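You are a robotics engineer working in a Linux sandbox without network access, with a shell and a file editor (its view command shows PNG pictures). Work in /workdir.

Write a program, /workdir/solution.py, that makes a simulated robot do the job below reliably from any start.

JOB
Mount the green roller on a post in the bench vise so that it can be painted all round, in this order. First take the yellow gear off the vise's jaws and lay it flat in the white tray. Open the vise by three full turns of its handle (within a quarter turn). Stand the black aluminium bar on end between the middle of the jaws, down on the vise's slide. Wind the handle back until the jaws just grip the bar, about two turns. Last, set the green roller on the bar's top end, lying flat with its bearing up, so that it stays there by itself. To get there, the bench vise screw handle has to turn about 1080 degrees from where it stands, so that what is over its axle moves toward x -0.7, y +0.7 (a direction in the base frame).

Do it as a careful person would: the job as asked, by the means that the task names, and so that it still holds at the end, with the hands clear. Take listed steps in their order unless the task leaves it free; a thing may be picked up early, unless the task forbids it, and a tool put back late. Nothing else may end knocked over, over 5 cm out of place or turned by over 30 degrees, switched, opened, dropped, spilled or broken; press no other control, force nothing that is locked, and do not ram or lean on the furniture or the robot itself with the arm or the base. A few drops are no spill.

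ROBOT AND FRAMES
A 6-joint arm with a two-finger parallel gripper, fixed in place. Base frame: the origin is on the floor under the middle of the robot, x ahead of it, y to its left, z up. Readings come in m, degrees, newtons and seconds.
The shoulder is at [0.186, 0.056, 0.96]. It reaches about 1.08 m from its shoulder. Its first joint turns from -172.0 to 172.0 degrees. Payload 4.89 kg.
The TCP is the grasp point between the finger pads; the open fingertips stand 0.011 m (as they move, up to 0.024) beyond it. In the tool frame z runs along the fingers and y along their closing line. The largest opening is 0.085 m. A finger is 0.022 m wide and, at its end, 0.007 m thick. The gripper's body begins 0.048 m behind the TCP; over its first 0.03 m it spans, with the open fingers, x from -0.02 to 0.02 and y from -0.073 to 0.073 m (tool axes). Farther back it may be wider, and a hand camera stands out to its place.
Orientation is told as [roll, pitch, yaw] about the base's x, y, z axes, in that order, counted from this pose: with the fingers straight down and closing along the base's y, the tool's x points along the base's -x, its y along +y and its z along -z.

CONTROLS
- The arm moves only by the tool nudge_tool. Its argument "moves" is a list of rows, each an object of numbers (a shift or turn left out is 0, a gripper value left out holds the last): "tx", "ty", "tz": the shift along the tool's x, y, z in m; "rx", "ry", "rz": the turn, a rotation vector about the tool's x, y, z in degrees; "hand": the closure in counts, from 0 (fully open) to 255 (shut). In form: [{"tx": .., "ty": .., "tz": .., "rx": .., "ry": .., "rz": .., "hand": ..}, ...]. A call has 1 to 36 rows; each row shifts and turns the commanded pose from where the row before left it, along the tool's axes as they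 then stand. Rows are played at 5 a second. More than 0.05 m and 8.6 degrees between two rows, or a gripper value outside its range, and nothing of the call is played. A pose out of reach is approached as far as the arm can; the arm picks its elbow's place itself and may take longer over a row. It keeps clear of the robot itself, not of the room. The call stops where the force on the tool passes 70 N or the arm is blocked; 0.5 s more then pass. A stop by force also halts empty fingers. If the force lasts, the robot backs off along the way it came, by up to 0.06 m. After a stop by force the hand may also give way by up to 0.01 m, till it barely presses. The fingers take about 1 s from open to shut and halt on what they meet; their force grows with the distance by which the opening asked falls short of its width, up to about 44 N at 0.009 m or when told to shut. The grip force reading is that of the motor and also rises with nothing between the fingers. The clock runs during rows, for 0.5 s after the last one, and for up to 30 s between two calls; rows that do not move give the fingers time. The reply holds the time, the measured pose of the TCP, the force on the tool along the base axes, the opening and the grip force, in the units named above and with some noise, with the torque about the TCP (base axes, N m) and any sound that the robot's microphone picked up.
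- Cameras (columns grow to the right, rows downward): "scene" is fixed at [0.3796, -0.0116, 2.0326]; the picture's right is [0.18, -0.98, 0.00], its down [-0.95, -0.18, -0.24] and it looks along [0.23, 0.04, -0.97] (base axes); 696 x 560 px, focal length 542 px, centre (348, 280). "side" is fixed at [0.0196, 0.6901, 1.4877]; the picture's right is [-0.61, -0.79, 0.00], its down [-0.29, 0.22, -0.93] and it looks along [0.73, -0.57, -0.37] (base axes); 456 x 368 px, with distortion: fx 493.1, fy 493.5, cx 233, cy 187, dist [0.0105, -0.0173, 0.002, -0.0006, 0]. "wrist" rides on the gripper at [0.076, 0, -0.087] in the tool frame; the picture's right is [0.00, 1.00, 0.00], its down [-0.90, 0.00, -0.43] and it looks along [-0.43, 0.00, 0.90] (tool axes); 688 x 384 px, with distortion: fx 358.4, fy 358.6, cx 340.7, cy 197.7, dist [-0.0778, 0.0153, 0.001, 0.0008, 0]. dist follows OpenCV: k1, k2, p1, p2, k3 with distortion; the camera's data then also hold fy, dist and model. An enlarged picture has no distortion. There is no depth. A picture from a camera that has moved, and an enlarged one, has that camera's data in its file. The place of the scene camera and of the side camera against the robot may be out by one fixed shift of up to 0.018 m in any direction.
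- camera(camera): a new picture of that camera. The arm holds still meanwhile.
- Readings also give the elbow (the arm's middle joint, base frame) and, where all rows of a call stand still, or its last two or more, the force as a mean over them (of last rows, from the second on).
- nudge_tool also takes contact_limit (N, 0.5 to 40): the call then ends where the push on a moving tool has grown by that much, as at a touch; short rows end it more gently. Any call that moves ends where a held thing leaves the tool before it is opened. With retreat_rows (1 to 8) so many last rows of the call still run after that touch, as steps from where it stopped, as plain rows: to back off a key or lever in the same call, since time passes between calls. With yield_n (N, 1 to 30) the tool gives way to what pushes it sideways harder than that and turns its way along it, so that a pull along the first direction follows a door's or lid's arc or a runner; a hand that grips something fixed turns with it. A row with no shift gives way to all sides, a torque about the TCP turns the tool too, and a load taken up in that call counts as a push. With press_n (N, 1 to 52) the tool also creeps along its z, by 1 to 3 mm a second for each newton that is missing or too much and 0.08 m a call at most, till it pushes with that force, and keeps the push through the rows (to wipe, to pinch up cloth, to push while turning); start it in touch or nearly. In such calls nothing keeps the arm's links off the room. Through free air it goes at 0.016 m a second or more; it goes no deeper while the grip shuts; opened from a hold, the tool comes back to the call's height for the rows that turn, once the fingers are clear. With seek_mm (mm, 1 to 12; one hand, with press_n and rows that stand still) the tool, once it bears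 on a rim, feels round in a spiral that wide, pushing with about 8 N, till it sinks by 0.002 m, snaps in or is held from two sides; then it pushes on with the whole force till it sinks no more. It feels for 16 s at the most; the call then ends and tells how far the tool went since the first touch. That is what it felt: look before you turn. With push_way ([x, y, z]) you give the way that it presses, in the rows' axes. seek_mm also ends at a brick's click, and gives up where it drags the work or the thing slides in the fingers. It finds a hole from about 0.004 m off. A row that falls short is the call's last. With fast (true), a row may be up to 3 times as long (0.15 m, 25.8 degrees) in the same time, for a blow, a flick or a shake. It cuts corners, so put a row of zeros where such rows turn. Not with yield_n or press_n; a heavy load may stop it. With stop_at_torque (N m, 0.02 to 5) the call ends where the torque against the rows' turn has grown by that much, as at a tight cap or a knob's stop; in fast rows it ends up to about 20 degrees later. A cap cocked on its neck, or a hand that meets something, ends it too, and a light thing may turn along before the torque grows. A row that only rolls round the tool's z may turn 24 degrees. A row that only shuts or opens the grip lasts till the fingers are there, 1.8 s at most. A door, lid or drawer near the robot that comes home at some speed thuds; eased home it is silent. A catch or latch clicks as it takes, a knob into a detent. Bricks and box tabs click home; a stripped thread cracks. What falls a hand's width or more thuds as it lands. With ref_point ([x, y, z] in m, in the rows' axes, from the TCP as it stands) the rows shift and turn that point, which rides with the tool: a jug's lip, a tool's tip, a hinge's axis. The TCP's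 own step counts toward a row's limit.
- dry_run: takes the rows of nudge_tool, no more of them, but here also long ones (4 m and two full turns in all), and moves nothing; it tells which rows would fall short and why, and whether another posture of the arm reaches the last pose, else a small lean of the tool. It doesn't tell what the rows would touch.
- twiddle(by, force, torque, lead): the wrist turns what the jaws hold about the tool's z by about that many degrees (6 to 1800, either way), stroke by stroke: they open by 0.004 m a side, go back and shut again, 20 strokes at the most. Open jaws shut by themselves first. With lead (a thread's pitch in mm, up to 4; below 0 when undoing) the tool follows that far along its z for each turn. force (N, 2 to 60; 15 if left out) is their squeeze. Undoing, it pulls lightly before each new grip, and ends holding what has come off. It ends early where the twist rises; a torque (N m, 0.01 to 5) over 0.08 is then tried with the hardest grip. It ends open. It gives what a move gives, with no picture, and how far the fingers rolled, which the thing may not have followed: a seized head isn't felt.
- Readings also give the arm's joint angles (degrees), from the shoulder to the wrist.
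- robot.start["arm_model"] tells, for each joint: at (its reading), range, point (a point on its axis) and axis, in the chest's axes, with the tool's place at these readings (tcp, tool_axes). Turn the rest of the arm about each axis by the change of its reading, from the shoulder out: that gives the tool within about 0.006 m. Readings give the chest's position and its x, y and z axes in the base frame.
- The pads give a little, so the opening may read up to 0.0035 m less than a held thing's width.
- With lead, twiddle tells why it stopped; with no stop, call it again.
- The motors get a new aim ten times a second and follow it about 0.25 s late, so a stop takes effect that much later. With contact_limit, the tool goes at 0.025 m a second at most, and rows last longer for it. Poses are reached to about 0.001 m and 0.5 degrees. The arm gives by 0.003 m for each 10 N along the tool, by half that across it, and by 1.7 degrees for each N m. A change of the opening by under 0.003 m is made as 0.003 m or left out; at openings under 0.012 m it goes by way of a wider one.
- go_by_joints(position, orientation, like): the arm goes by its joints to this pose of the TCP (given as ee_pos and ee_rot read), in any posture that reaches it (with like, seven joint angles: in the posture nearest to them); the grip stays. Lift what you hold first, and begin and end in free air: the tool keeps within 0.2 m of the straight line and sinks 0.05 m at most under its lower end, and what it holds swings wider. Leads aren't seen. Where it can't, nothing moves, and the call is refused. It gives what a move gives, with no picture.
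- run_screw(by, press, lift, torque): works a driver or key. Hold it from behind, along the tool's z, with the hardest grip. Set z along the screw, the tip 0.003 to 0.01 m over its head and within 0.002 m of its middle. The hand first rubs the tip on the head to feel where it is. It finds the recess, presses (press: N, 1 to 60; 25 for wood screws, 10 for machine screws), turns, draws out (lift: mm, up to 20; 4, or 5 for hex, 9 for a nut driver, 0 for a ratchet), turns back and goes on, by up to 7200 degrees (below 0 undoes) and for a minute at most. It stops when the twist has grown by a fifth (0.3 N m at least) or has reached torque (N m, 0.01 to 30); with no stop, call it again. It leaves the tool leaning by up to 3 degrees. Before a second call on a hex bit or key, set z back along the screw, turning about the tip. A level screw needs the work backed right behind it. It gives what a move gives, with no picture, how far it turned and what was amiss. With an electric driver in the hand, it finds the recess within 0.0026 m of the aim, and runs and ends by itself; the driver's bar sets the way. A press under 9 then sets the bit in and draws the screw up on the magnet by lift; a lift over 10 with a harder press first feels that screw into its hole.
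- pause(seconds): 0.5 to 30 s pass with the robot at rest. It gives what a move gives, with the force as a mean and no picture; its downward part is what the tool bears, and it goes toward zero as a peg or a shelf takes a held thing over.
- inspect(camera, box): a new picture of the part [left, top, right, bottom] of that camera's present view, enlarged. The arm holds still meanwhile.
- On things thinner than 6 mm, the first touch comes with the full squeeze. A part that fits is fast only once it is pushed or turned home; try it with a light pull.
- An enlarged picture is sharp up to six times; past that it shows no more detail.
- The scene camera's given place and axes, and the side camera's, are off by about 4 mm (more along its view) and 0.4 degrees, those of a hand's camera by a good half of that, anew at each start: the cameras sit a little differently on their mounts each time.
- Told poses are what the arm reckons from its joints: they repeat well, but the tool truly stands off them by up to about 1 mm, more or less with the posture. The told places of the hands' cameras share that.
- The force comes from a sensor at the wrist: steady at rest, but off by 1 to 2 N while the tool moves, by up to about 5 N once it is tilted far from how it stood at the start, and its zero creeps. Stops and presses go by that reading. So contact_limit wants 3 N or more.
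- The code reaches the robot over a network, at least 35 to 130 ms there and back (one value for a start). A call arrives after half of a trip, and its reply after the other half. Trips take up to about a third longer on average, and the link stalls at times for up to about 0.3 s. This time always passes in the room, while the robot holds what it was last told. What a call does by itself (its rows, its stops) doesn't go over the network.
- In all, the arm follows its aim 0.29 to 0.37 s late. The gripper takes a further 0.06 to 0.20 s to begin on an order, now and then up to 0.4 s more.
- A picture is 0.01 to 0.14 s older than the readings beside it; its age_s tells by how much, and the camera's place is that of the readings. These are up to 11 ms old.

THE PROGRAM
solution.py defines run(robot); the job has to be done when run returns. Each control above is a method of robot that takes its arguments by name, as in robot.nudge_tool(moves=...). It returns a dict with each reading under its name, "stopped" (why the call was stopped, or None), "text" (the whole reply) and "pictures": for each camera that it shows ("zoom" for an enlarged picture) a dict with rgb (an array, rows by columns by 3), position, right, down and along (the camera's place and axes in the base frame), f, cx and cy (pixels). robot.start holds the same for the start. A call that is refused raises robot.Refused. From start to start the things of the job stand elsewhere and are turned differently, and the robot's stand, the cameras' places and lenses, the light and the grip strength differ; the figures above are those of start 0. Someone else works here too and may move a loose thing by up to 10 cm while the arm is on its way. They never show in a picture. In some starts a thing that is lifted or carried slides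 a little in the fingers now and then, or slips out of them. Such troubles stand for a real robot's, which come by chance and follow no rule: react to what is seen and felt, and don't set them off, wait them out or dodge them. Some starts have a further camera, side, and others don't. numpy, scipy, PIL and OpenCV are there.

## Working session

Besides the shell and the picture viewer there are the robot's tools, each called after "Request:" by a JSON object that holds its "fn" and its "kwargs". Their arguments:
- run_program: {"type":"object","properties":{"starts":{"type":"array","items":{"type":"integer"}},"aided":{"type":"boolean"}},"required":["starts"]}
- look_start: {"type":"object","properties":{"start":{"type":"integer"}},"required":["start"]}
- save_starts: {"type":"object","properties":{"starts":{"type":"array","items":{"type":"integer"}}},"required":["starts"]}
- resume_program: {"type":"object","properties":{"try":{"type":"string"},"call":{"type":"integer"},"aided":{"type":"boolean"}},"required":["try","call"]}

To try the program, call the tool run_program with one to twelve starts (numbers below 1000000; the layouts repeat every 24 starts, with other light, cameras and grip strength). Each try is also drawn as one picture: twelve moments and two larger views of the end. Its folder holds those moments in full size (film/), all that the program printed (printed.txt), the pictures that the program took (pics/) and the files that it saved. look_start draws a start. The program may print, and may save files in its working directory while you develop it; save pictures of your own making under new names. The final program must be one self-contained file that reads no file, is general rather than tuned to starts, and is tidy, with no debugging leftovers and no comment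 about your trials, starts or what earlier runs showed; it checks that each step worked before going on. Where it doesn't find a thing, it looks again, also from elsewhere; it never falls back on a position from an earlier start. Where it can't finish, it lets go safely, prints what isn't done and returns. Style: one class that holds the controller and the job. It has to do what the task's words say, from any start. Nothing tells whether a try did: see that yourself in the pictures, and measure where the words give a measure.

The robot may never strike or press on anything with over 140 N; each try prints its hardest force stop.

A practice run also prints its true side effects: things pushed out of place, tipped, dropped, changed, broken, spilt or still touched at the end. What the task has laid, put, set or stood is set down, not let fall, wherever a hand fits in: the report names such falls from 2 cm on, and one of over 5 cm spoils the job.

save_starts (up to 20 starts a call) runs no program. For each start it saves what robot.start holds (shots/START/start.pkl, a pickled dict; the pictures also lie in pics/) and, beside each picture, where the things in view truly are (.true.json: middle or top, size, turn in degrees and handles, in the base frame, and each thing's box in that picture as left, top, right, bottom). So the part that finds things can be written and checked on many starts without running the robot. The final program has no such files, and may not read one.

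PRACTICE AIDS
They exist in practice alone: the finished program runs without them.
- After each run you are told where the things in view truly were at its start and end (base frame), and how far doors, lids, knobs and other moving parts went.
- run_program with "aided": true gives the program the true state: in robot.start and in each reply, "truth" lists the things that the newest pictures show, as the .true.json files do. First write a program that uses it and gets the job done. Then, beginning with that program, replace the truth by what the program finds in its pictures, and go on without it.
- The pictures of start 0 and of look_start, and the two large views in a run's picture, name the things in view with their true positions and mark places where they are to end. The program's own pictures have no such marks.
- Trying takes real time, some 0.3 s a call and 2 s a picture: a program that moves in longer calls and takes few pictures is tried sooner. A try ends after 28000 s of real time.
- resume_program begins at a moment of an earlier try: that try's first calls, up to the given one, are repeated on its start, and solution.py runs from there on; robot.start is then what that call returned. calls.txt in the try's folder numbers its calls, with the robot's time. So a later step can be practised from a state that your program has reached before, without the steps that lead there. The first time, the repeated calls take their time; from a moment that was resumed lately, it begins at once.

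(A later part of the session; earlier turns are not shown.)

```bash
cd /workdir && cat src/e_see.py
```

```text
    # -------------------------------------------------------------------- seeing

    def look(self, camera="wrist"):
        """A new picture, with maps of how much each pixel looks like each thing; the robot itself is blanked."""
        view = dict(self.robot.camera(camera=camera)["pictures"][camera], camera=camera, pose=np.eye(4))
        view["pose"][:3] = np.transpose([view[key] for key in ("right", "down", "along", "position")])
        view["mount"] = np.linalg.inv(self.tool_in_base) @ view["pose"]
        red, green, blue = cv2.split(cv2.GaussianBlur(np.float32(view["rgb"]) / 255, (0, 0), 0.7))
        total = red + green + blue + 0.1
        light = total / np.percentile(total, 85)
        yellow = np.clip(12 * (green - blue - np.abs(red - green)) / total - 0.6, 0, 1)
        size = int(0.006 * view["f"] / max(view["position"][2] - self.BENCH_Z, 0.12)) * 2 + 3
        thin_lines = cv2.morphologyEx(light, cv2.MORPH_TOPHAT, np.ones((size, size)))
        thin_lines += 0.5 * cv2.morphologyEx(np.minimum(light, 1.2), cv2.MORPH_GRADIENT, np.ones((3, 3)))
        view["maps"] = {"gear": 2 * yellow,
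                        "roller": np.clip(20 * (green - np.maximum(red, blue)) / total - 0.6, 0, 2) * (1 - yellow),
                        "bar": -2.5 * np.log(light),
                        "shade": -2 * light,
                        "vise": np.where(yellow < 0.3, 2.5 * np.log(blue + 0.05), np.nan),
                        "tray": np.where(light > 0.4, 15 * thin_lines, np.nan)}
        beads = [self.place(self.tool, self.hand_beads(self.opening))]
        beads = np.vstack(beads + self.arm_beads(self.links(self.joints)) * (camera != "wrist"))
        depths = self.apply(np.linalg.inv(self.eye(view)), beads[:, :3])[:, 2]
        hidden = np.zeros(light.shape, np.uint8)
        for pixel, radius, depth in zip(self.project(view, beads[:, :3]), beads[:, 3], depths):
            if depth > radius + 0.02:
                cv2.circle(hidden, tuple(map(int, pixel)), int(view["f"] * (radius + 0.001) / depth) + 1, 1, -1)
        for likeness in view["maps"].values():
            likeness[hidden > 0] = np.nan
        view["maps"]["pads"] = 4 * np.log(total - 0.07)
        return view

    def eye(self, view):
        return np.linalg.inv(self.vise) @ view["pose"] @ self.mounts[view["camera"]]

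    def project(self, view, points):
        """The pixels at which points appear; far outside the picture for points behind the camera."""
        local = self.apply(np.linalg.inv(self.eye(view)), points)
        x, y = np.moveaxis(local[..., :2] / np.maximum(local[..., 2:], 1e-4), -1, 0).clip(-3, 3)
        k1, k2, p1, p2, k3 = view.get("dist", np.zeros(5))
        r = np.minimum(x * x + y * y, 2)
        gain = 1 + r * (k1 + r * (k2 + r * k3))
        x, y = x * gain + 2 * p1 * x * y + p2 * (r + 2 * x * x), y * gain + p1 * (r + 2 * y * y) + 2 * p2 * x * y
        return np.stack([view["cx"] + view["f"] * x, view["cy"] + view.get("fy", view["f"]) * y], -1) - 0.5

    def sample(self, view, name, points):
        """How much each point looks like the named thing; not a number where it is not seen."""
        column, row = np.moveaxis(self.project(view, points), -1, 0)
        return map_coordinates(view["maps"][name], [row, column], order=1, cval=np.nan)

    def in_sight(self, eyes, points, name):
        """Whether nothing but the named thing stands between each point and the camera's pose."""
        rays = eyes[..., :3, 3] - points
        rays /= np.linalg.norm(rays, axis=1)[:, None]
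        track = points[..., None, :] + np.geomspace(0.005, 0.2, 14)[:, None] * rays[:, None]
        return self.distance(np.pad(track, ((0, 0), (0, 0), (0, 1))), (name,)) > 0

    @staticmethod
    def edges(segments, spacing=0.002):
        """An outline: rows of (point, normal) along segments given as (end, end, normal)."""
        rows = []
        for a, b, normal in segments:
            count = int(np.linalg.norm(np.subtract(b, a)) / spacing) + 1
            points = a + np.outer(np.arange(0.5, count) / count, np.subtract(b, a))
            rows.append(np.c_[points, np.tile(normal / np.linalg.norm(normal), (count, 1))])
        return np.vstack(rows)

    def rectangle(self, middle, half, corner, spacing=0.002):
        """The outline of a level rectangle without its corners."""
        (x, y), (inner_x, inner_y) = half, np.subtract(half, corner)
        outline = self.edges([((s * x, -inner_y, 0), (s * x, inner_y, 0), (s, 0, 0)) for s in (-1, 1)]
                             + [((-inner_x, s * y, 0), (inner_x, s * y, 0), (0, s, 0)) for s in (-1, 1)], spacing)
        return outline + (*middle, 0, 0, 0)

    def vise_outline(self):
        """The edges of the bright anvil and of the bench top."""
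        anvil = self.rectangle((-0.1094, 0, 0.9826), (0.0263, 0.0253), 0.004, 0.0015)
        y, z = self.BENCH_EDGE, self.BENCH_Z
        bench = self.edges([((-0.55, y, z), (-0.13, y, z), (0, -1, 0)),
                            ((0.049, 0.06, z), (0.049, 0.28, z), (1, 0, 0))], 0.005)
        return np.vstack([anvil, bench])

    def plate_outline(self):
        """The edges of the fixed jaw plate's bright top."""
        return self.rectangle((-self.PLATE / 2, 0, self.JAW_Z - 0.0005), (self.PLATE / 2, 0.045), 0.0025)

    def pad_outline(self):
        """The edges of the grey sides of the open fingers, in the tool frame."""
        side, heel, inner, outer = 0.0106, -0.0256, 0.0440, 0.0494
        return self.edges([segment for s in (-1, 1) for segment in (
            ((side, s * inner, heel), (side, s * inner, 0.008), (0, -s, 0)),
            ((side, s * outer, heel), (side, s * outer, -0.002), (0, s, 0)),
            ((side - 0.0042, s * inner, heel), (side - 0.0042, s * (outer - 0.001), heel), (-1, 0, 0)))], 0.001)

    def bearing_outline(self):
        """The edges between the dark and the bright rings of the roller's bearing, with normals toward the bright."""
        ring = self.turn(2, np.arange(0, 360, 12))[:, :3, 0]
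        return np.vstack([np.c_[radius * ring + (0, 0, self.BEARING_TOP), side * ring]
                          for radius, side in zip(self.BEARING_RINGS, (-1, 1, -1, 1))])

    def creases(self, view, pose):
        """The near edges between the roller's dim sides and its bright tops, which hold when those glare."""
        side = self.yaw((np.linalg.inv(pose) @ self.eye(view)), 3)
        arc, hub = self.turn(2, side + np.linspace(-63, 63, 15))[:, :3, 0], self.BEARING_RINGS[0]
        return np.vstack([np.c_[radius * arc, 0 * arc] + (0, 0, z, 0, 0, up) for radius, z, up in (
            (self.ROLLER_RADIUS, self.ROLLER_HEIGHT, 1), (hub, self.ROLLER_HEIGHT, -1), (hub, self.BEARING_TOP, 1))])

    def outline(self, name, view, pose):
        """The silhouette of a thing in its own frame; of the tray, the rim, with normals that point inward."""
        if name == "tray":
            return self.rectangle((0, 0, self.TRAY_HEIGHT), self.TRAY_HALF - 0.0014, 0.012) * (1, 1, 1, -1, -1, 1)
        if name == "bar":
            corners = np.array(list(itertools.product((-0.5, 0.5), repeat=3)))
            corners *= self.BAR_LENGTH, self.BAR_WIDTH, self.BAR_WIDTH
        else:
            radius, *heights = self.disc(name)
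            radius -= self.TOOTH_DEPTH / 2 * (name == "gear")
            corners = self.apply(self.turn(2, np.arange(0, 360, 10)), [(radius, 0, z) for z in heights]).reshape(-1, 3)
        pixels = np.float32(self.project(view, self.apply(pose, corners)))
        hull = corners[cv2.convexHull(pixels, returnPoints=False)[:, 0]]
        eye = (np.linalg.inv(pose) @ self.eye(view))[:3, 3]
        ends = np.roll(hull, -1, 0)
        normals = np.cross(ends - hull, eye - hull)
        normals *= np.sign(((hull - corners.mean(0)) * normals).sum(1))[:, None]
        outline = self.edges(zip(hull, ends, normals))
        if name == "roller" and eye[2] > self.BEARING_TOP:
            outline = np.vstack([outline, self.bearing_outline()[:30]])
        if name == "roller" and self.held:
            outline = np.vstack([outline, self.creases(view, pose)[:15]])
        return outline[self.in_sight(self.eye(view), self.apply(pose, outline[:, :3]) + (0, 0, 0.002), name)]

    def contrast(self, view, name, outline, poses, width):
        """For each pose and outline point, how much more the inside looks like the thing than the outside."""
        depth = np.linalg.norm(self.apply(poses.reshape(-1, 4, 4)[0], outline[:1, :3]) - self.eye(view)[:3, 3])
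        step = max(width, depth / view["f"]) * outline[:, 3:]
        inner, outer = (self.sample(view, name, self.apply(poses, outline[:, :3] + side * step))
                        for side in ((0, 2) if name == "tray" else (-1, 1)))
        return np.tanh(inner - outer)

    @staticmethod
    def share(contrasts):
        """How well an outline fits as a whole: up to 1, and less if much of it is hidden."""
        return float(np.nansum(contrasts) / max(np.isfinite(contrasts).sum(), 0.6 * len(contrasts), 1))

    def fit(self, views, name, pose, steps, outline=None, count=2):
        """Climb from the pose to where the outline fits best; gives that pose and how well it fits, up to 1.

        The steps, `count` to each side and then ever finer, lead along x, y, z and about x, y, z of the thing.
        """
        grid = self.grid(*(step * np.arange(-count, count + 1) if step else [0] for step in steps)).T
        width = first_width = 1.5 * max(steps[:3])
        while width > 0.0002:
            outlines = [self.outline(name, view, pose) if outline is None else outline for view in views]
            poses = pose @ self.motion(grid[:, :3], grid[:, 3:])
            scores = sum(np.nansum(self.contrast(view, name, edges, poses, width), -1)
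                         for view, edges in zip(views, outlines))
            pose = poses[np.argmax(scores - 1e-3 * np.abs(grid).sum(1))]
            grid, width = 0.6 * grid, 0.6 * width
        found = [self.contrast(view, name, edges, pose, first_width) for view, edges in zip(views, outlines)]
        return pose, self.share(np.concatenate(found))

    def nearest_edges(self, view, name, outline, pose, reach):
        """For outline points with an edge within `reach` pixels: the points, the edges' pixels and weighted normals."""
        pixels, beside = (self.project(view, self.apply(pose, outline[:, :3] + step * outline[:, 3:]))
                          for step in (0, 1e-4))
        normals = (beside - pixels) / np.linalg.norm(beside - pixels, axis=1)[:, None].clip(1e-9)
        offsets = np.arange(-reach - 1, reach + 1.1, 0.5)
        column, row = np.moveaxis(pixels[:, None] + offsets[:, None] * normals[:, None], -1, 0)
        profiles = map_coordinates(view["maps"][name], [row, column], order=1, cval=np.nan)
        falls, offsets = np.nan_to_num(profiles[:, :-4] - profiles[:, 4:]), offsets[2:-2]
        peaks = (falls * np.exp(-0.5 * (offsets / reach) ** 2)).argmax(1)
        tops = falls[np.arange(len(falls)), peaks]
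        around = np.abs(offsets - offsets[peaks, None]) <= 1.5
        weights = (falls - 0.5 * tops[:, None]).clip(1e-9) * around
        found = (tops > (0.1 if name == "shade" else 0.6)) & (falls != 0).all(1, where=around)
        edges = pixels + normals * (weights @ offsets / weights.sum(1))[:, None]
        return outline[found, :3], edges[found], (normals * np.tanh(2 * tops)[:, None])[found]

    def snap(self, views, name, pose, spread, pivot=(0, 0, 0), reaches=(8, 5, 3, 3)):
        """Move a thing's outline onto the edges in the pictures, with as little change of its pose as will do.

        The spread tells how far it may well have gone along and about its x, y and z, turning about the pivot.
        """
        def moved(shares):
            move, spin = np.split(shares * spread, 2, -1)
            return pose @ self.motion(move + pivot, spin) @ self.shift(*np.negative(pivot))

        shares = np.zeros(6)
        for reach in np.repeat(reaches, 3):
            poses = moved(shares + 0.01 * np.eye(7, 6, -1))
            misfits = []
            for view in views:
                silhouette = self.outline(name, view, poses[0])
                marks = {"shade": silhouette} if name == "bar" else {
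                    name: silhouette, "shade": np.vstack([self.bearing_outline(), self.creases(view, poses[0])])}
                for likeness, outline in marks.items():
                    points, edges, normals = self.nearest_edges(view, likeness, outline, poses[0], reach)
                    misfits.append(((self.project(view, self.apply(poses, points)) - edges) * normals).sum(-1))
            misfit, *tried = np.hstack(misfits)
            slopes = (tried - misfit) / 0.01
            weighted = slopes / (0.5 + (misfit / (0.3 * reach)) ** 2)
            shares -= np.linalg.solve(weighted @ slopes.T + 3 * np.eye(6), weighted @ misfit + 3 * shares)
        return moved(shares)

    def spot_vise(self, view):
        """The pose of the vise, from the yellow gear on its jaws and the edges round it, and how well it fits."""
        _, _, sizes, middles = cv2.connectedComponentsWithStats(np.uint8(view["maps"]["gear"] > 1))
        eye, outline = self.eye(view), self.vise_outline()
        dx, dy, spin = np.array(list(itertools.product(*[np.arange(-0.015, 0.016, 0.005)] * 2, range(0, 360, 3)))).T
        fits = [(np.eye(4), 0.0)]
        for blob in 1 + np.argsort(-sizes[1:, cv2.CC_STAT_AREA])[:3]:
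            ray = eye[:3, :3] @ np.append((middles[blob] - (view["cx"], view["cy"])) / view["f"], 1)
            x, y, _ = eye[:3, 3] + ray * (self.JAW_Z + self.GEAR_DISC - eye[2, 3]) / ray[2]
            poses = self.shift(x + dx, y + dy) @ self.turn(2, spin)
            best = poses[np.nansum(self.contrast(view, "vise", outline, poses, 0.006), -1).argmax()]
            fits.append(self.fit([view], "vise", best, (0.003, 0.003, 0, 0, 0, 1.0), outline))
        return max(fits, key=lambda fit: fit[1])

    def locate_camera(self, views):
        """Shift the hand's camera so that the open fingers show where they are; whether they were made out."""
        eye = self.tool_in_base @ views[0]["mount"]
        views = [dict(view, pose=eye) for view in views]
        seen, quality = self.fit(views, "pads", self.tool, (0.001, 0.001, 0.0015, 0, 0, 0), self.pad_outline(), 6)
        if quality > self.GOOD_FIT["pads"]:
            self.mounts["wrist"] = np.linalg.inv(eye) @ self.tool_in_base @ np.linalg.inv(self.vise @ seen) @ eye
        return quality > self.GOOD_FIT["pads"]

    def calibrate(self, views):
        """Settle the vise's pose and the hand camera's seat from differently turned views; how well they fit."""
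        play = 0.0002 if self.locate_camera(views) else 0.002
        spread = np.array([0.02, 0.02, 2.0, play, play, 2 * play, 0.3, 0.3, 0.3])
        outline, first, mount = np.vstack([self.vise_outline(), self.plate_outline()]), self.vise, self.mounts["wrist"]
        marks, pivot = outline[::8, :3], self.shift(*np.linalg.inv(views[0]["mount"])[:3, 3])

        def adopt(shares):
            x = shares * spread
            self.vise = first @ self.shift(x[0], x[1]) @ self.turn(2, x[2])
            self.mounts["wrist"] = mount @ pivot @ self.motion(x[3:6], x[6:]) @ np.linalg.inv(pivot)

        def misfit(shares):
            adopt(shares)
            apart = [(self.project(view, marks) - pixels)[shown].ravel() for view, (pixels, shown) in zip(views, seen)]
            return np.concatenate([*apart, 2 * shares])

        for step in (0.003, 0.001, 0.0005):
            fits = [self.fit([view], "vise", np.eye(4), (step, step, step / 2, 0, 0, 200 * step),
                             outline[self.in_sight(self.eye(view), outline[:, :3], "gear")]) for view in views]
            seen = [(self.project(view, self.apply(pose, marks)), np.isfinite(self.sample(view, "vise", marks)))
                    for view, (pose, _) in zip(views, fits)]
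            adopt(least_squares(misfit, np.zeros(9)).x)
        return min(quality for _, quality in fits)

    def measure_gap(self, view):
        """The gap between the jaws, from the bright tops of their plates as seen from above."""
        places = np.arange(-0.004, 0.05, 0.0001)
        scores = np.nansum(self.contrast(view, "vise", self.plate_outline(), self.shift(places), 0.001), 1)
        fixed, moving = (places[part][scores[part].argmax()] for part in (places < 0.004, places > 0.012))
        return moving - fixed - self.PLATE

    def measure_post(self, view):
        """The pose of the bar as it stands on the slide, and how well its sides and its top end fit."""
        pose = self.fit([view], "bar", self.standing_bar(90), (0, 0.001, 0, 0, 0, 0))[0]
        top, half, away = -self.BAR_LENGTH / 2, self.BAR_WIDTH / 2, -np.sign(self.eye(view)[1, 3])
        top_edges = self.edges([((top, -half, z), (top, half, z), (0, 0, away)) for z in (-half, half)], 0.001)
        return self.fit([view], "bar", pose, (0, 0, 0.0005, 0, 0, 0), top_edges, 24)

    def measure_load(self, view):
        """The pose of the bar or the roller in the hand, where it can slide along the pads and turn between them."""
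        name, grip = self.held
        noted, pads = self.tool @ grip, self.apply(np.linalg.inv(grip), [(0, 0, 0.015)])[0]
        spread = np.array([0.003, 0.001, 0.003, 0, 6, 1])
        if name == "bar":
            return self.snap([view], name, noted, spread, pads, (12, 8, 5, 3, 3))

        def match(pose):
            marks = (("shade", self.bearing_outline()), ("shade", self.creases(view, pose)),
                     (name, self.outline(name, view, pose)))
            fits = [np.nanmean(self.contrast(view, likeness, outline, pose, 0.0005)) for likeness, outline in marks]
            return sum(fits) - np.linalg.norm(self.difference(noted, pose)[1]) / 500

        rough = [self.fit([view], name, noted @ self.turn(1, lean), (0.002, 0, 0.002, 0, 0, 0), count=7)[0]
                 for lean in range(-32, 33, 8)]
        return max((self.snap([view], name, pose, spread, pads, (3, 2)) for pose in (noted, *rough)), key=match)

    def resting_places(self, name):
        """Points at which a thing may lie: on the bench, and a disc also in the tray, on the vise or on the post."""
        tops = [(self.BENCH_Z + self.BAR_WIDTH / 2 * (name == "bar"), (-0.95, 0.049), (-0.05, 0.23))]
        if name in ("gear", "roller"):
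            tops += [(self.SLIDE_Z, (self.jaw_gap - 0.2175, -0.15), (-0.017, 0.017)),
                     (0.983, (-0.136, -0.10), (-0.025, 0.025)),
                     (self.JAW_Z, (-0.025, self.jaw_gap + 0.025), (-0.045, 0.045))]
            if self.post is not None:
                x, y, z = self.post
                tops.append((z, (x - 0.008, x + 0.009), (y - 0.008, y + 0.009)))
        points = np.vstack([self.grid(np.arange(*xs, 0.004), np.arange(*ys, 0.004), [z]).T for z, xs, ys in tops])
        if name != "tray" and "tray" in self.things:
            points[self.in_tray(points), 2] += self.TRAY_FLOOR
        return points

    def in_tray(self, points):
        local = self.apply(np.linalg.inv(self.things["tray"]), points)
        return (np.abs(local) < (*self.TRAY_HALF, self.TRAY_HEIGHT)).all(-1)

    def search(self, name, view):
        """The pose of a thing that lies anywhere in the picture, and how well it fits."""
        points = self.resting_places(name)
        if name == "tray":
            outline, width, spins = self.outline(name, view, None)[::6], 0.004, np.arange(0, 180, 5)
            body = np.array([(0, 0, 0.03, 0.045)])
            points = points[np.isfinite(self.sample(view, name, points))]
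        elif name == "bar":
            outline, width, spins = self.rectangle((0, 0, 0), (0.062, 0.013), 0.005, 0.008), 0.010, np.arange(0, 180, 8)
            body = self.beads([((-0.05, 0, 0), (0.05, 0, 0), 0.009)])
            points = points[self.sample(view, name, points) > 0.8]
        else:
            ring = self.turn(2, np.arange(0, 360, 20))[:, :3, 0]
            outline, width, spins = np.c_[0.026 * ring + (0, 0, 0.006), ring], 0.009, [0]
            body = np.array([(0, 0, 0.023, 0.02)])
            points = points[self.sample(view, name, points[:, None] + 0.016 * ring[::3] + (0, 0, 0.008)).mean(1) > 1]
        skip = ("bench", name) if name == "bar" else ("bench", *self.things)

        def freedom(poses):
            return np.interp(self.distance(self.place(poses, body), skip), (-0.005, 0.0, 0.012), (0, 0.6, 1))

        points = points[self.distance(self.place(self.shift(*points.T), body[len(body) // 2][None]), skip) > -0.003]
        top = self.TRAY_HEIGHT if name == "tray" else 0.02
        points = points[self.in_sight(self.eye(view), points + (0, 0, top), name)]
        if len(points) == 0:
            return None, 0.0
        poses = (self.shift(*points.T)[:, None] @ self.turn(2, spins)).reshape(-1, 4, 4)
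        scores = np.nansum(self.contrast(view, name, outline, poses, width), 1)
        best = np.argsort(-scores)[:3000]
        poses = poses[best[np.argsort(-scores[best] * freedom(poses[best]))]]
        fits = []
        while len(poses) and len(fits) < 3:
            fits.append(self.refine(name, view, poses[0]))
            poses = poses[np.linalg.norm(poses[:, :3, 3] - poses[0, :3, 3], axis=1) > 0.02]
        pose, quality = max(fits, key=lambda fit: fit[1] * freedom(fit[0]))
        supported = np.linalg.norm(points - pose[:3, 3], axis=1).min() < 0.006
        return pose, quality * (supported and freedom(pose) > 0)

    def fit_bar(self, view, pose, moves):
        """The best of the lying bar's poses that the moves lead to, and how well it fits.

        Its groove and its ends stay crisp where its sides fade into shadow; an end may lie before light or dark.
        """
        groove = self.rectangle((0, 0, self.BAR_WIDTH / 2), (self.BAR_LENGTH / 2, 0.0032), 0.003, 0.004)
        groove = groove[self.in_sight(self.eye(view), self.apply(pose, groove[:, :3]) + (0, 0, 0.002), "bar")]
        silhouette, poses = self.outline("bar", view, pose), pose @ moves
        groove = self.contrast(view, "bar", groove, poses, 0.001)
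        ends = np.abs(self.contrast(view, "bar", silhouette[np.abs(silhouette[:, 3]) > 0.5], poses, 0.001))
        best = np.argmax(np.nansum(groove, 1) + 4 * np.nansum(ends, 1))
        return poses[best], min(self.share(groove[best]), self.share(ends[best]))

    def refine(self, name, view, pose):
        steps = np.array([0.002, 0.002, 0, 0, 0, 2.0 * (name in ("bar", "tray"))])
        pose, quality = self.fit([view], name, pose, steps)
        if name == "bar":
            aside, spin = self.grid(np.arange(-24, 25) * 0.0005, np.arange(-24, 25) * 0.5)
            along, across = self.shift(np.arange(-100, 101) * 0.0003), self.shift(y=aside) @ self.turn(2, spin)
            for moves in (along, across, along, across):
                pose, quality = self.fit_bar(view, pose, moves)
            pose = self.snap([view], name, pose, steps / 2, reaches=(2, 2))
        return pose, quality
```

```bash
cd /workdir && cat src/f_job.py; ./build.sh dev; python3 dev/brief.py 052 | grep -v push
```

```text
    # ------------------------------------------------------------------- finding

    def look_at(self, point, name=None, tilt=25, headings=range(0, 360, 15), distance=0.22, roll=None):
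        """Look at the point from a new place, with the fingers near that tilt; at 25 the camera looks straight down."""
        heading, lean, distance = self.grid(headings, (0, -10, 10, -20, 20, -35, 33, -50), (distance, distance + 0.06))
        poses = self.viewpoint(self.attitude(heading, tilt + lean), point, distance)
        joints = self.solve_joints(poses)[0]
        cost = np.abs(lean) / 8 + 10 * distance + self.strain(joints) + np.abs(joints - self.joints).sum(1) / 150
        for vantage in self.vantages:
            cost += np.exp(-np.linalg.norm(poses[:, :3, 3] - vantage, axis=1) / 0.03)
        if roll is not None:
            cost += np.abs(joints[:, 5] - roll) / 20
        cost += 10 * ~self.in_sight(poses @ self.shift(*self.CAMERA_AT), np.add(point, (0, 0, 0.02)), name)
        if not self.held and self.opening < self.FULL_OPENING - 0.003:
            self.set_hand(self.FULL_OPENING)
        cost[self.room_at(poses, self.opening, self.held) < 0.03] = np.inf
        if np.isfinite(cost.min()):
            self.travel(poses[cost.argmin()])
            self.vantages.append(self.tool[:3, 3])
        elif distance.max() < 0.4:
            return self.look_at(point, name, tilt, headings, distance.max() + 0.06, roll)
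        return self.look()

    def survey(self):
        """Find the vise from afar and measure it from near by; then find the loose things."""
        for aside in (0.12, -0.24, 0.12):
            scene = self.look("scene")
            from_afar, quality = self.spot_vise(scene)
            if quality > self.GOOD_FIT["vise"]:
                break
            self.move(self.tool @ self.shift(y=aside), contact_limit=10)
        else:
            raise RuntimeError("the vise is not to be seen")
        self.vise = from_afar
        self.glimpse(scene)
        views = []
        for roll in np.copysign(1, self.joints[5]) * np.array([110, 0, -110, -55, 55]):
            view = self.look_at((-0.05, 0, 1.0), "gear", 15, distance=0.29, roll=roll)
            pose, quality = self.fit([view], "vise", np.eye(4), (0.005, 0.005, 0, 0, 0, 0.4), self.vise_outline(), 5)
            if quality > self.GOOD_FIT["vise"]:
                self.vise = self.vise @ pose
                views.append(view)
            if len(views) == 3:
                break
        if len(views) < 2 or self.calibrate(views) < 0.2:
            raise RuntimeError("the vise cannot be made out from near by")
        self.mounts["scene"] = np.linalg.inv(scene["pose"]) @ self.vise @ np.linalg.inv(from_afar) @ scene["pose"]
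        for name in ("bar", "roller", "tray"):
            if name == "tray" or name not in self.things:
                self.find(name)

    def glimpse(self, scene):
        """Note roughly where the loose things lie; the gear, by which the vise was found, lies on the jaws."""
        self.things["gear"] = self.shift(self.jaw_gap / 2, 0, self.JAW_Z)
        for name in ("tray", "roller", "bar"):
            pose, quality = self.search(name, scene)
            if quality > 0.35:
                self.things[name] = pose

    def places_to_look(self, name):
        """Where a thing was last, where the scene camera sees it, on the vise, and then all along the bench."""
        if name in self.things:
            yield self.things[name][:3, 3]
        places = [(x, y, self.BENCH_Z) for x, y in ((-0.02, 0.1), (-0.22, 0), (-0.42, 0), (-0.62, 0), (-0.05, -0.04))]
        for place in [(0, 0, self.JAW_Z)] * (name in ("gear", "roller")) + places:
            pose, quality = self.search(name, self.look("scene"))
            if quality > 0.3:
                yield pose[:3, 3]
            yield np.array(place)

    def find(self, name):
        """Measure from near by where a thing lies."""
        for point in self.places_to_look(name):
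            for _ in range(2):
                pose, quality = self.search(name, self.look_at(point, name))
                if quality < self.GOOD_FIT[name]:
                    break
                self.things[name] = pose
                if np.linalg.norm(pose[:3, 3] - point) < 0.05:
                    return pose
                point = pose[:3, 3]
        raise RuntimeError(f"the {name} is not to be found")

    def measure_lie(self, name):
        """Note how a fallen disc lies, which may lean or be upside down, and where it has pushed its neighbours."""
        level = self.things[name]
        views = [self.look_at(level[:3, 3], name, 0, range(side, side + 61, 15)) for side in (0, 120, 240)]
        for other in {"bar", "roller"} - {name}:
            if np.linalg.norm((self.things[other] - level)[:3, 3]) < 0.12:
                del self.things[name]
                pose, quality = self.search(other, views[0])
                self.things[name] = level
                if quality > self.GOOD_FIT[other] and np.linalg.norm((self.things[other] - pose)[:3, 3]) < 0.06:
                    self.things[other] = pose
        rim = self.fit(views, name, level @ self.shift(z=0.005), (0.003, 0.003, 0.005, 10, 10, 0))[0]
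        rim = rim @ self.shift(z=self.disc(name)[1])
        middle = self.apply(rim, self.grid(*[np.arange(-0.006, 0.007, 0.0015)] * 2, [self.GEAR_HEIGHT]).T)
        shows_hole = np.nanmedian([np.ptp(self.sample(view, "bar", middle)) for view in views]) > 1
        if name == "gear":
            self.gear_on_hub = not shows_hole
        elif not shows_hole:
            raise RuntimeError("the roller lies upside down")
        pose = rim @ self.shift(z=-self.disc(name)[1])
        lies_level = pose[2, 2] > np.cos(np.radians(10.5)) and abs(pose[2, 3] - level[2, 3]) < 0.005
        self.things[name] = self.shift(*pose[:2, 3], level[2, 3]) if lies_level else pose

    def has_moved(self, name):
        """Whether a thing no longer shows at its place to the hand's camera, where that stands now."""
        view, noted = self.look(), self.things[name]
        pose, quality = self.refine(name, view, noted)
        if quality < self.GOOD_FIT[name] and (quality < 0.25 or self.search(name, view)[1] > quality + 0.15):
            return True
        move, spin = self.difference(noted, pose)
        return np.linalg.norm(move) > (0.008 if name == "tray" else 0.005) or np.linalg.norm(spin) > 5

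    def has_slid(self):
        """Whether the load has slid or turned between the pads; if so, its new seat is noted."""
        name, grip = self.held
        seen = self.measure_load(self.look())
        move, spin = self.difference(self.tool @ grip, seen)
        move[1] = spin[0] = spin[2] = 0
        if np.linalg.norm(move) < 0.0035 and abs(spin[1]) < (1.5 if name == "bar" else 5):
            return False
        self.held = name, grip @ self.motion(move, spin)
        return True

    # ------------------------------------------------------------------ handling

    def widest(self, pose, name):
        """The opening, wide if there is room, with which the fingers come down round a thing or leave it."""
        for spare in (0.012, 0.008, 0.005):
            opening = self.grip_opening(name, spare)
            if self.room_along(self.shift(z=np.array([0.002, 0.015, 0.035])) @ pose, opening, skip=(name,)) > 0.002:
                return opening
        return self.grip_opening(name, 0.003)

    def rise(self):
        self.move(self.shift(z=0.04) @ self.tool, step=0.01)

    def plan_transfer(self, name):
        """A grasp, the way for the load, the tool's pose at its end and whether that is the thing's goal; or None."""
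        direct = self.plan_bar() if name == "bar" else self.plan_disc(name, *self.spots(name))
        if direct:
            return *direct, True
        if name == "bar":
            return self.plan_bar_shift(self.plan_bar)
        return self.plan_disc(name, *self.free_spots(name)) if name in self.upset else None

    def hover(self, name, grasp):
        self.set_hand(self.widest(grasp, name))
        self.travel(self.shift(z=0.035) @ grasp)

    def grip(self, name, grasp):
        """Go down round a thing and shut the fingers; whether they hold it. If not, they open and rise again."""
        self.move(grasp, step=0.005, contact_limit=8)
        if np.linalg.norm((self.tool - grasp)[:3, 3]) < 0.004:
            self.set_hand(0)
            if -0.005 < self.opening - self.width(name) < 0.008:
                spin = 0 if name == "bar" else self.yaw(np.linalg.inv(self.things[name]) @ grasp, 1) - 90
                self.held = name, np.linalg.inv(grasp) @ self.things[name] @ self.turn(2, spin)
                self.upset.discard(name)
                return True
            self.set_hand(self.widest(grasp, name))
        self.upset.add(name)
        self.rise()
        return False

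    def take(self, name, make_plan):
        """Find a thing and grip it as planned; gives the rest of the plan."""
        last_place = np.full(3, np.inf)
        for _ in range(6):
            place = self.find(name)[:3, 3]
            lay_still, last_place = np.linalg.norm(place - last_place) < 0.003, place
            if name in self.upset and name != "bar":
                self.measure_lie(name)
            plan = make_plan()
            if plan:
                self.hover(name, plan[0])
                if (lay_still or not self.has_moved(name)) and self.grip(name, plan[0]):
                    return plan[1:]
            elif lay_still:
                raise RuntimeError(f"the arm cannot bring the {name} from where it lies to its place")
        raise RuntimeError(f"the fingers get no hold of the {name}")

    def has_lost_load(self):
        """Whether the load has slipped out; if so, it is noted as lying below the hand, and the hand rises."""
        name, grip = self.held
        if self.opening > self.width(name) - 0.007 and "left the tool" not in (self.reading["stopped"] or ""):
            return False
        self.things[name] = self.shift(*(self.tool @ grip)[:2, 3], self.BENCH_Z)
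        self.held = None
        self.upset.add(name)
        self.reading = self.robot.pause(seconds=1.5)
        self.rise()
        return True

    def lower(self, release, tolerance):
        """Lower the load till it rests on something; whether that is near the height that was meant."""
        if self.tool[2, 3] > release[2, 3] + 0.008:
            self.move(self.shift(z=0.006) @ release, step=0.005, contact_limit=5)
            if self.has_lost_load():
                return False
        height = np.inf
        for _ in range(8):
            touched = self.move(self.shift(z=-0.008) @ release, step=0.0008, contact_limit=3.5)
            if self.has_lost_load() or not touched:
                return False
            before, height = height, self.tool[2, 3] - release[2, 3]
            if height < 0.001 or before - height < 0.0008:
                return abs(height) < tolerance
        return False

    def let_go(self):
        name, grip = self.held
        self.things[name], self.held = self.tool @ grip, None
        self.set_hand(self.widest(self.tool, name))
        self.rise()

    def deliver(self, path, release, to_goal=False):
        """Bring the load along the path and set it down, minding slides; whether it was set down at its goal."""
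        name = self.held[0]
        for attempt in range(8):
            stopped = self.move(path[0], step=0.012) or self.play(path[1:])
            if self.has_lost_load():
                return False
            if name == "gear":
                astray = to_goal and attempt == 0 and self.has_moved("tray")
                if astray:
                    self.find("tray")
            else:
                astray = to_goal and self.has_slid()
            if not stopped and not astray:
                onto_post = to_goal and name == "roller"
                if self.lower(release, 0.005 if onto_post else 0.018) and not (onto_post and self.has_slid()):
                    self.let_go()
                    return to_goal
                if not self.held:
                    return False
                self.move(path[-1], step=0.012)
                if name == "gear":
                    self.find("tray")
            plan = to_goal and attempt < 5 and self.plan_release(*self.goals(name))
            to_goal = bool(plan)
            plan = plan or self.plan_release(*self.parking_places(name))
            if not plan:
                break
            path, release = plan
        raise RuntimeError(f"the {name} cannot be set down")

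    def bring(self, name, is_placed):
        """Take a thing to its goal, and again if it slips out on the way or does not stay there."""
        for _ in range(10):
            if self.deliver(*self.take(name, lambda: self.plan_transfer(name))) and is_placed():
                return
        raise RuntimeError(f"the {name} does not stay in its place")

    def lay_aside(self):
        plan = self.held and self.plan_release(*self.parking_places(self.held[0]))
        if plan:
            self.deliver(*plan)

    def move_tray(self, goal, is_there):
        """Draw or push the tray toward the goal with the bar, which is laid down again after each stroke."""
        def make_plan():
            direct = self.plan_stroke(goal)
            return (*direct, True) if direct else self.plan_bar_shift(lambda: self.plan_stroke(goal))

        for _ in range(14):
            self.find("tray")
            if is_there():
                return
            path, stroke, direct = self.take("bar", make_plan)
            if not direct:
                self.deliver(path, stroke)
                continue
            if not (self.move(path[0], step=0.012) or self.play(path[1:]) or self.move(stroke[0], contact_limit=8)):
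                self.play(stroke[1:], contact_limit=8)
                self.things["tray"] = self.shift(*(self.tool - stroke[0])[:2, 3]) @ self.things["tray"]
            if not self.has_lost_load():
                self.rise()
                self.lay_aside()
        raise RuntimeError("the tray does not go where the bar leads it")

    def fetch_tray(self):
        """Draw the tray along the bench till the hand reaches into it; the roller first makes way."""
        home = self.things["tray"]
        for step in np.arange(0.01, 0.3, 0.01):
            self.things["tray"] = self.shift(step) @ home
            if self.plan_transfer("gear"):
                break
        goal = self.things["tray"] = self.shift(step + 0.015) @ home
        spots = self.free_spots("roller")
        self.things["tray"] = home
        for _ in range(3):
            if home[0, 3] < self.find("roller")[0, 3] < goal[0, 3] + 0.15:
                self.deliver(*self.take("roller", lambda: self.plan_disc("roller", *spots)))
        self.move_tray(goal, lambda: self.plan_transfer("gear"))

    # ---------------------------------------------------------------- the handle

    def wind(self, end):
        """Push the handle round to the angle with the shut fingers, which stay at it."""
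        sense = np.sign(end - self.handle_angle)
        first, last = self.handle_angle - 25 * sense, end - self.FINGER_LAG * sense
        angles = np.linspace(first, last, int(abs(last - first) / 10) + 2)
        self.set_hand(0)
        self.travel(self.crank_poses(self.style, first, 0.04))
        stopped = (self.move(self.crank_poses(self.style, first), step=0.005, contact_limit=8)
                   or self.play(self.crank_poses(self.style, angles[1:])))
        if stopped:
            raise RuntimeError(f"the handle cannot be wound ({stopped})")
        self.handle_angle = end

    def leave_handle(self, sense):
        angle = self.handle_angle - (self.FINGER_LAG + 8) * sense
        self.move(self.crank_poses(self.style, angle), self.crank_poses(self.style, angle, 0.04))

    def push_on_handle(self, angle):
        """Close the vise to the angle; gives the force on the fingers as they rest there."""
        self.play(self.crank_poses(self.style, np.full(5, angle + self.FINGER_LAG)))
        self.handle_angle = angle
        return self.vise[:3, :3].T @ self.reading["contact_force"]

    def look_at_gap(self):
        return self.measure_gap(self.look_at((self.jaw_gap / 2, 0, self.JAW_Z)))

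    # ------------------------------------------------------------------- the job

    def gear_lies_in_tray(self):
        gear = self.find("gear")
        if self.has_moved("tray"):
            self.find("tray")
        return self.in_tray(gear[None, :3, 3])[0]

    def clear_jaws(self):
        self.find("gear")
        home, in_reach = self.things["tray"], self.plan_transfer("gear")
        if not in_reach:
            self.fetch_tray()
        self.bring("gear", self.gear_lies_in_tray)
        if not in_reach:
            self.move_tray(home, lambda: np.linalg.norm((self.things["tray"] - home)[:3, 3]) < 0.025)

    def open_vise(self):
        self.style, gap = self.plan_crank(), self.look_at_gap()
        for _ in range(3):
            sense = np.sign(1080 - self.handle_angle)
            self.wind(1080)
            self.leave_handle(sense)
            turned = 360 * (self.look_at_gap() - gap) / self.PITCH
            if abs(turned - 1080) < 150:
                return
            self.handle_angle = turned
        raise RuntimeError("the jaws do not follow the handle")

    def bar_stands(self):
        """Whether the bar is seen to stand on the slide between the middle of the jaws; its place is noted."""
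        for tilt in (-5, -25):
            view = self.look_at((self.jaw_gap / 2, 0, self.JAW_Z), "bar", tilt, (82, 90, 98, 262, 270, 278))
            pose, quality = self.measure_post(view)
            if quality > 0.2:
                self.things["bar"], self.post = pose, pose[:3, 3] + (0, 0, self.BAR_LENGTH / 2)
                return True
        return False

    def stand_bar(self):
        self.bring("bar", self.bar_stands)

    def close_vise(self):
        touch = 360 * (self.BAR_WIDTH - self.first_gap) / self.PITCH
        self.wind(touch + 66)
        idle = np.median([self.push_on_handle(touch + ahead) for ahead in (60, 52, 44, 36, 28)], 0)
        pushes = [0.0, 0.0]
        for ahead in range(20, -101, -6):
            pushes.append((self.push_on_handle(touch + ahead) - idle) @ self.turn(0, touch + ahead)[:3, 1])
            gripped = pushes[-1] > 7 or (ahead < -24 and np.mean(pushes[-3:]) > 2)
            if gripped:
                break
        self.leave_handle(-1)
        if not gripped or not self.bar_stands():
            raise RuntimeError("the jaws do not grip the bar")

    def mount_roller(self):
        self.bring("roller", lambda: np.linalg.norm(self.find("roller")[:3, 3] - self.post) < 0.009)

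    def withdraw(self):
        """Set down what is still held, and take the hand away."""
        self.lay_aside()
        if self.held:
            self.move(self.shift(z=-0.3) @ self.tool, step=0.004, contact_limit=5)
            self.let_go()
        self.move(self.tool @ self.shift(z=-0.04), contact_limit=10)

    def run(self):
        steps = [("find the vise and the things", self.survey),
                 ("lay the gear in the tray", self.clear_jaws),
                 ("open the vise by three turns", self.open_vise),
                 ("stand the bar between the jaws", self.stand_bar),
                 ("wind the jaws onto the bar", self.close_vise),
                 ("set the roller on the bar", self.mount_roller)]
        try:
            while steps:
                steps[0][1]()
                steps.pop(0)
            print("The roller is mounted on the bar.")
        except (RuntimeError, self.robot.Refused) as trouble:
            print(f"Stopped: {trouble}. Not done: {'; '.join(words for words, _ in steps)}.")
        try:
            self.withdraw()
        except (RuntimeError, self.robot.Refused) as trouble:
            print(f"The hand could not withdraw: {trouble}.")


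def run(robot):
    ViseJob(robot).run()
== 67 cal 0.59 err 0.6,1.3,-0.6 dz-0.2 MOVED-bar dz0.6 dz-0.4 dz-0.7 dz2.0 dz0.1 dz-0.1 LOST#176 dz0.3 dz-0.1 gap17.4 gap28.9 slid slid dz2.9 post0.51 post0.52 dz0.2 
== 91 cal 0.62 err 0.4,1.3,-0.4 LOST#25 dz10.5 MOVED-bar MOVED-bar dz2.0 dz-1.0 dz-0.9 dz-0.8 dz0.3 dz0.6 dz0.3 dz-0.4 gap17.5 gap28.9 slid dz-3.4 post0.54 post0.57 dz-0.4 
== 115 cal 0.60 err 0.7,0.4,-0.6 dz0.3 MOVED-bar dz0.2 dz0.9 dz0.2 dz0.3 LOST#126 dz1.6 dz3.3 dz0.5 dz0.3 LOST#233 dz0.0 gap17.7 gap29.1 MOVED-bar dz3.9 post0.59 post0.59 dz0.3 
== 139 cal 0.65 err -0.5,0.4,-0.5 dz0.5 MOVED-bar dz1.2 dz0.1 dz-0.8 LOST#106 dz0.5 dz1.0 dz0.6 dz-0.1 dz0.0 dz-0.8 gap17.4 gap28.8 slid dz-2.7 post0.55 post0.61 dz0.3 
```

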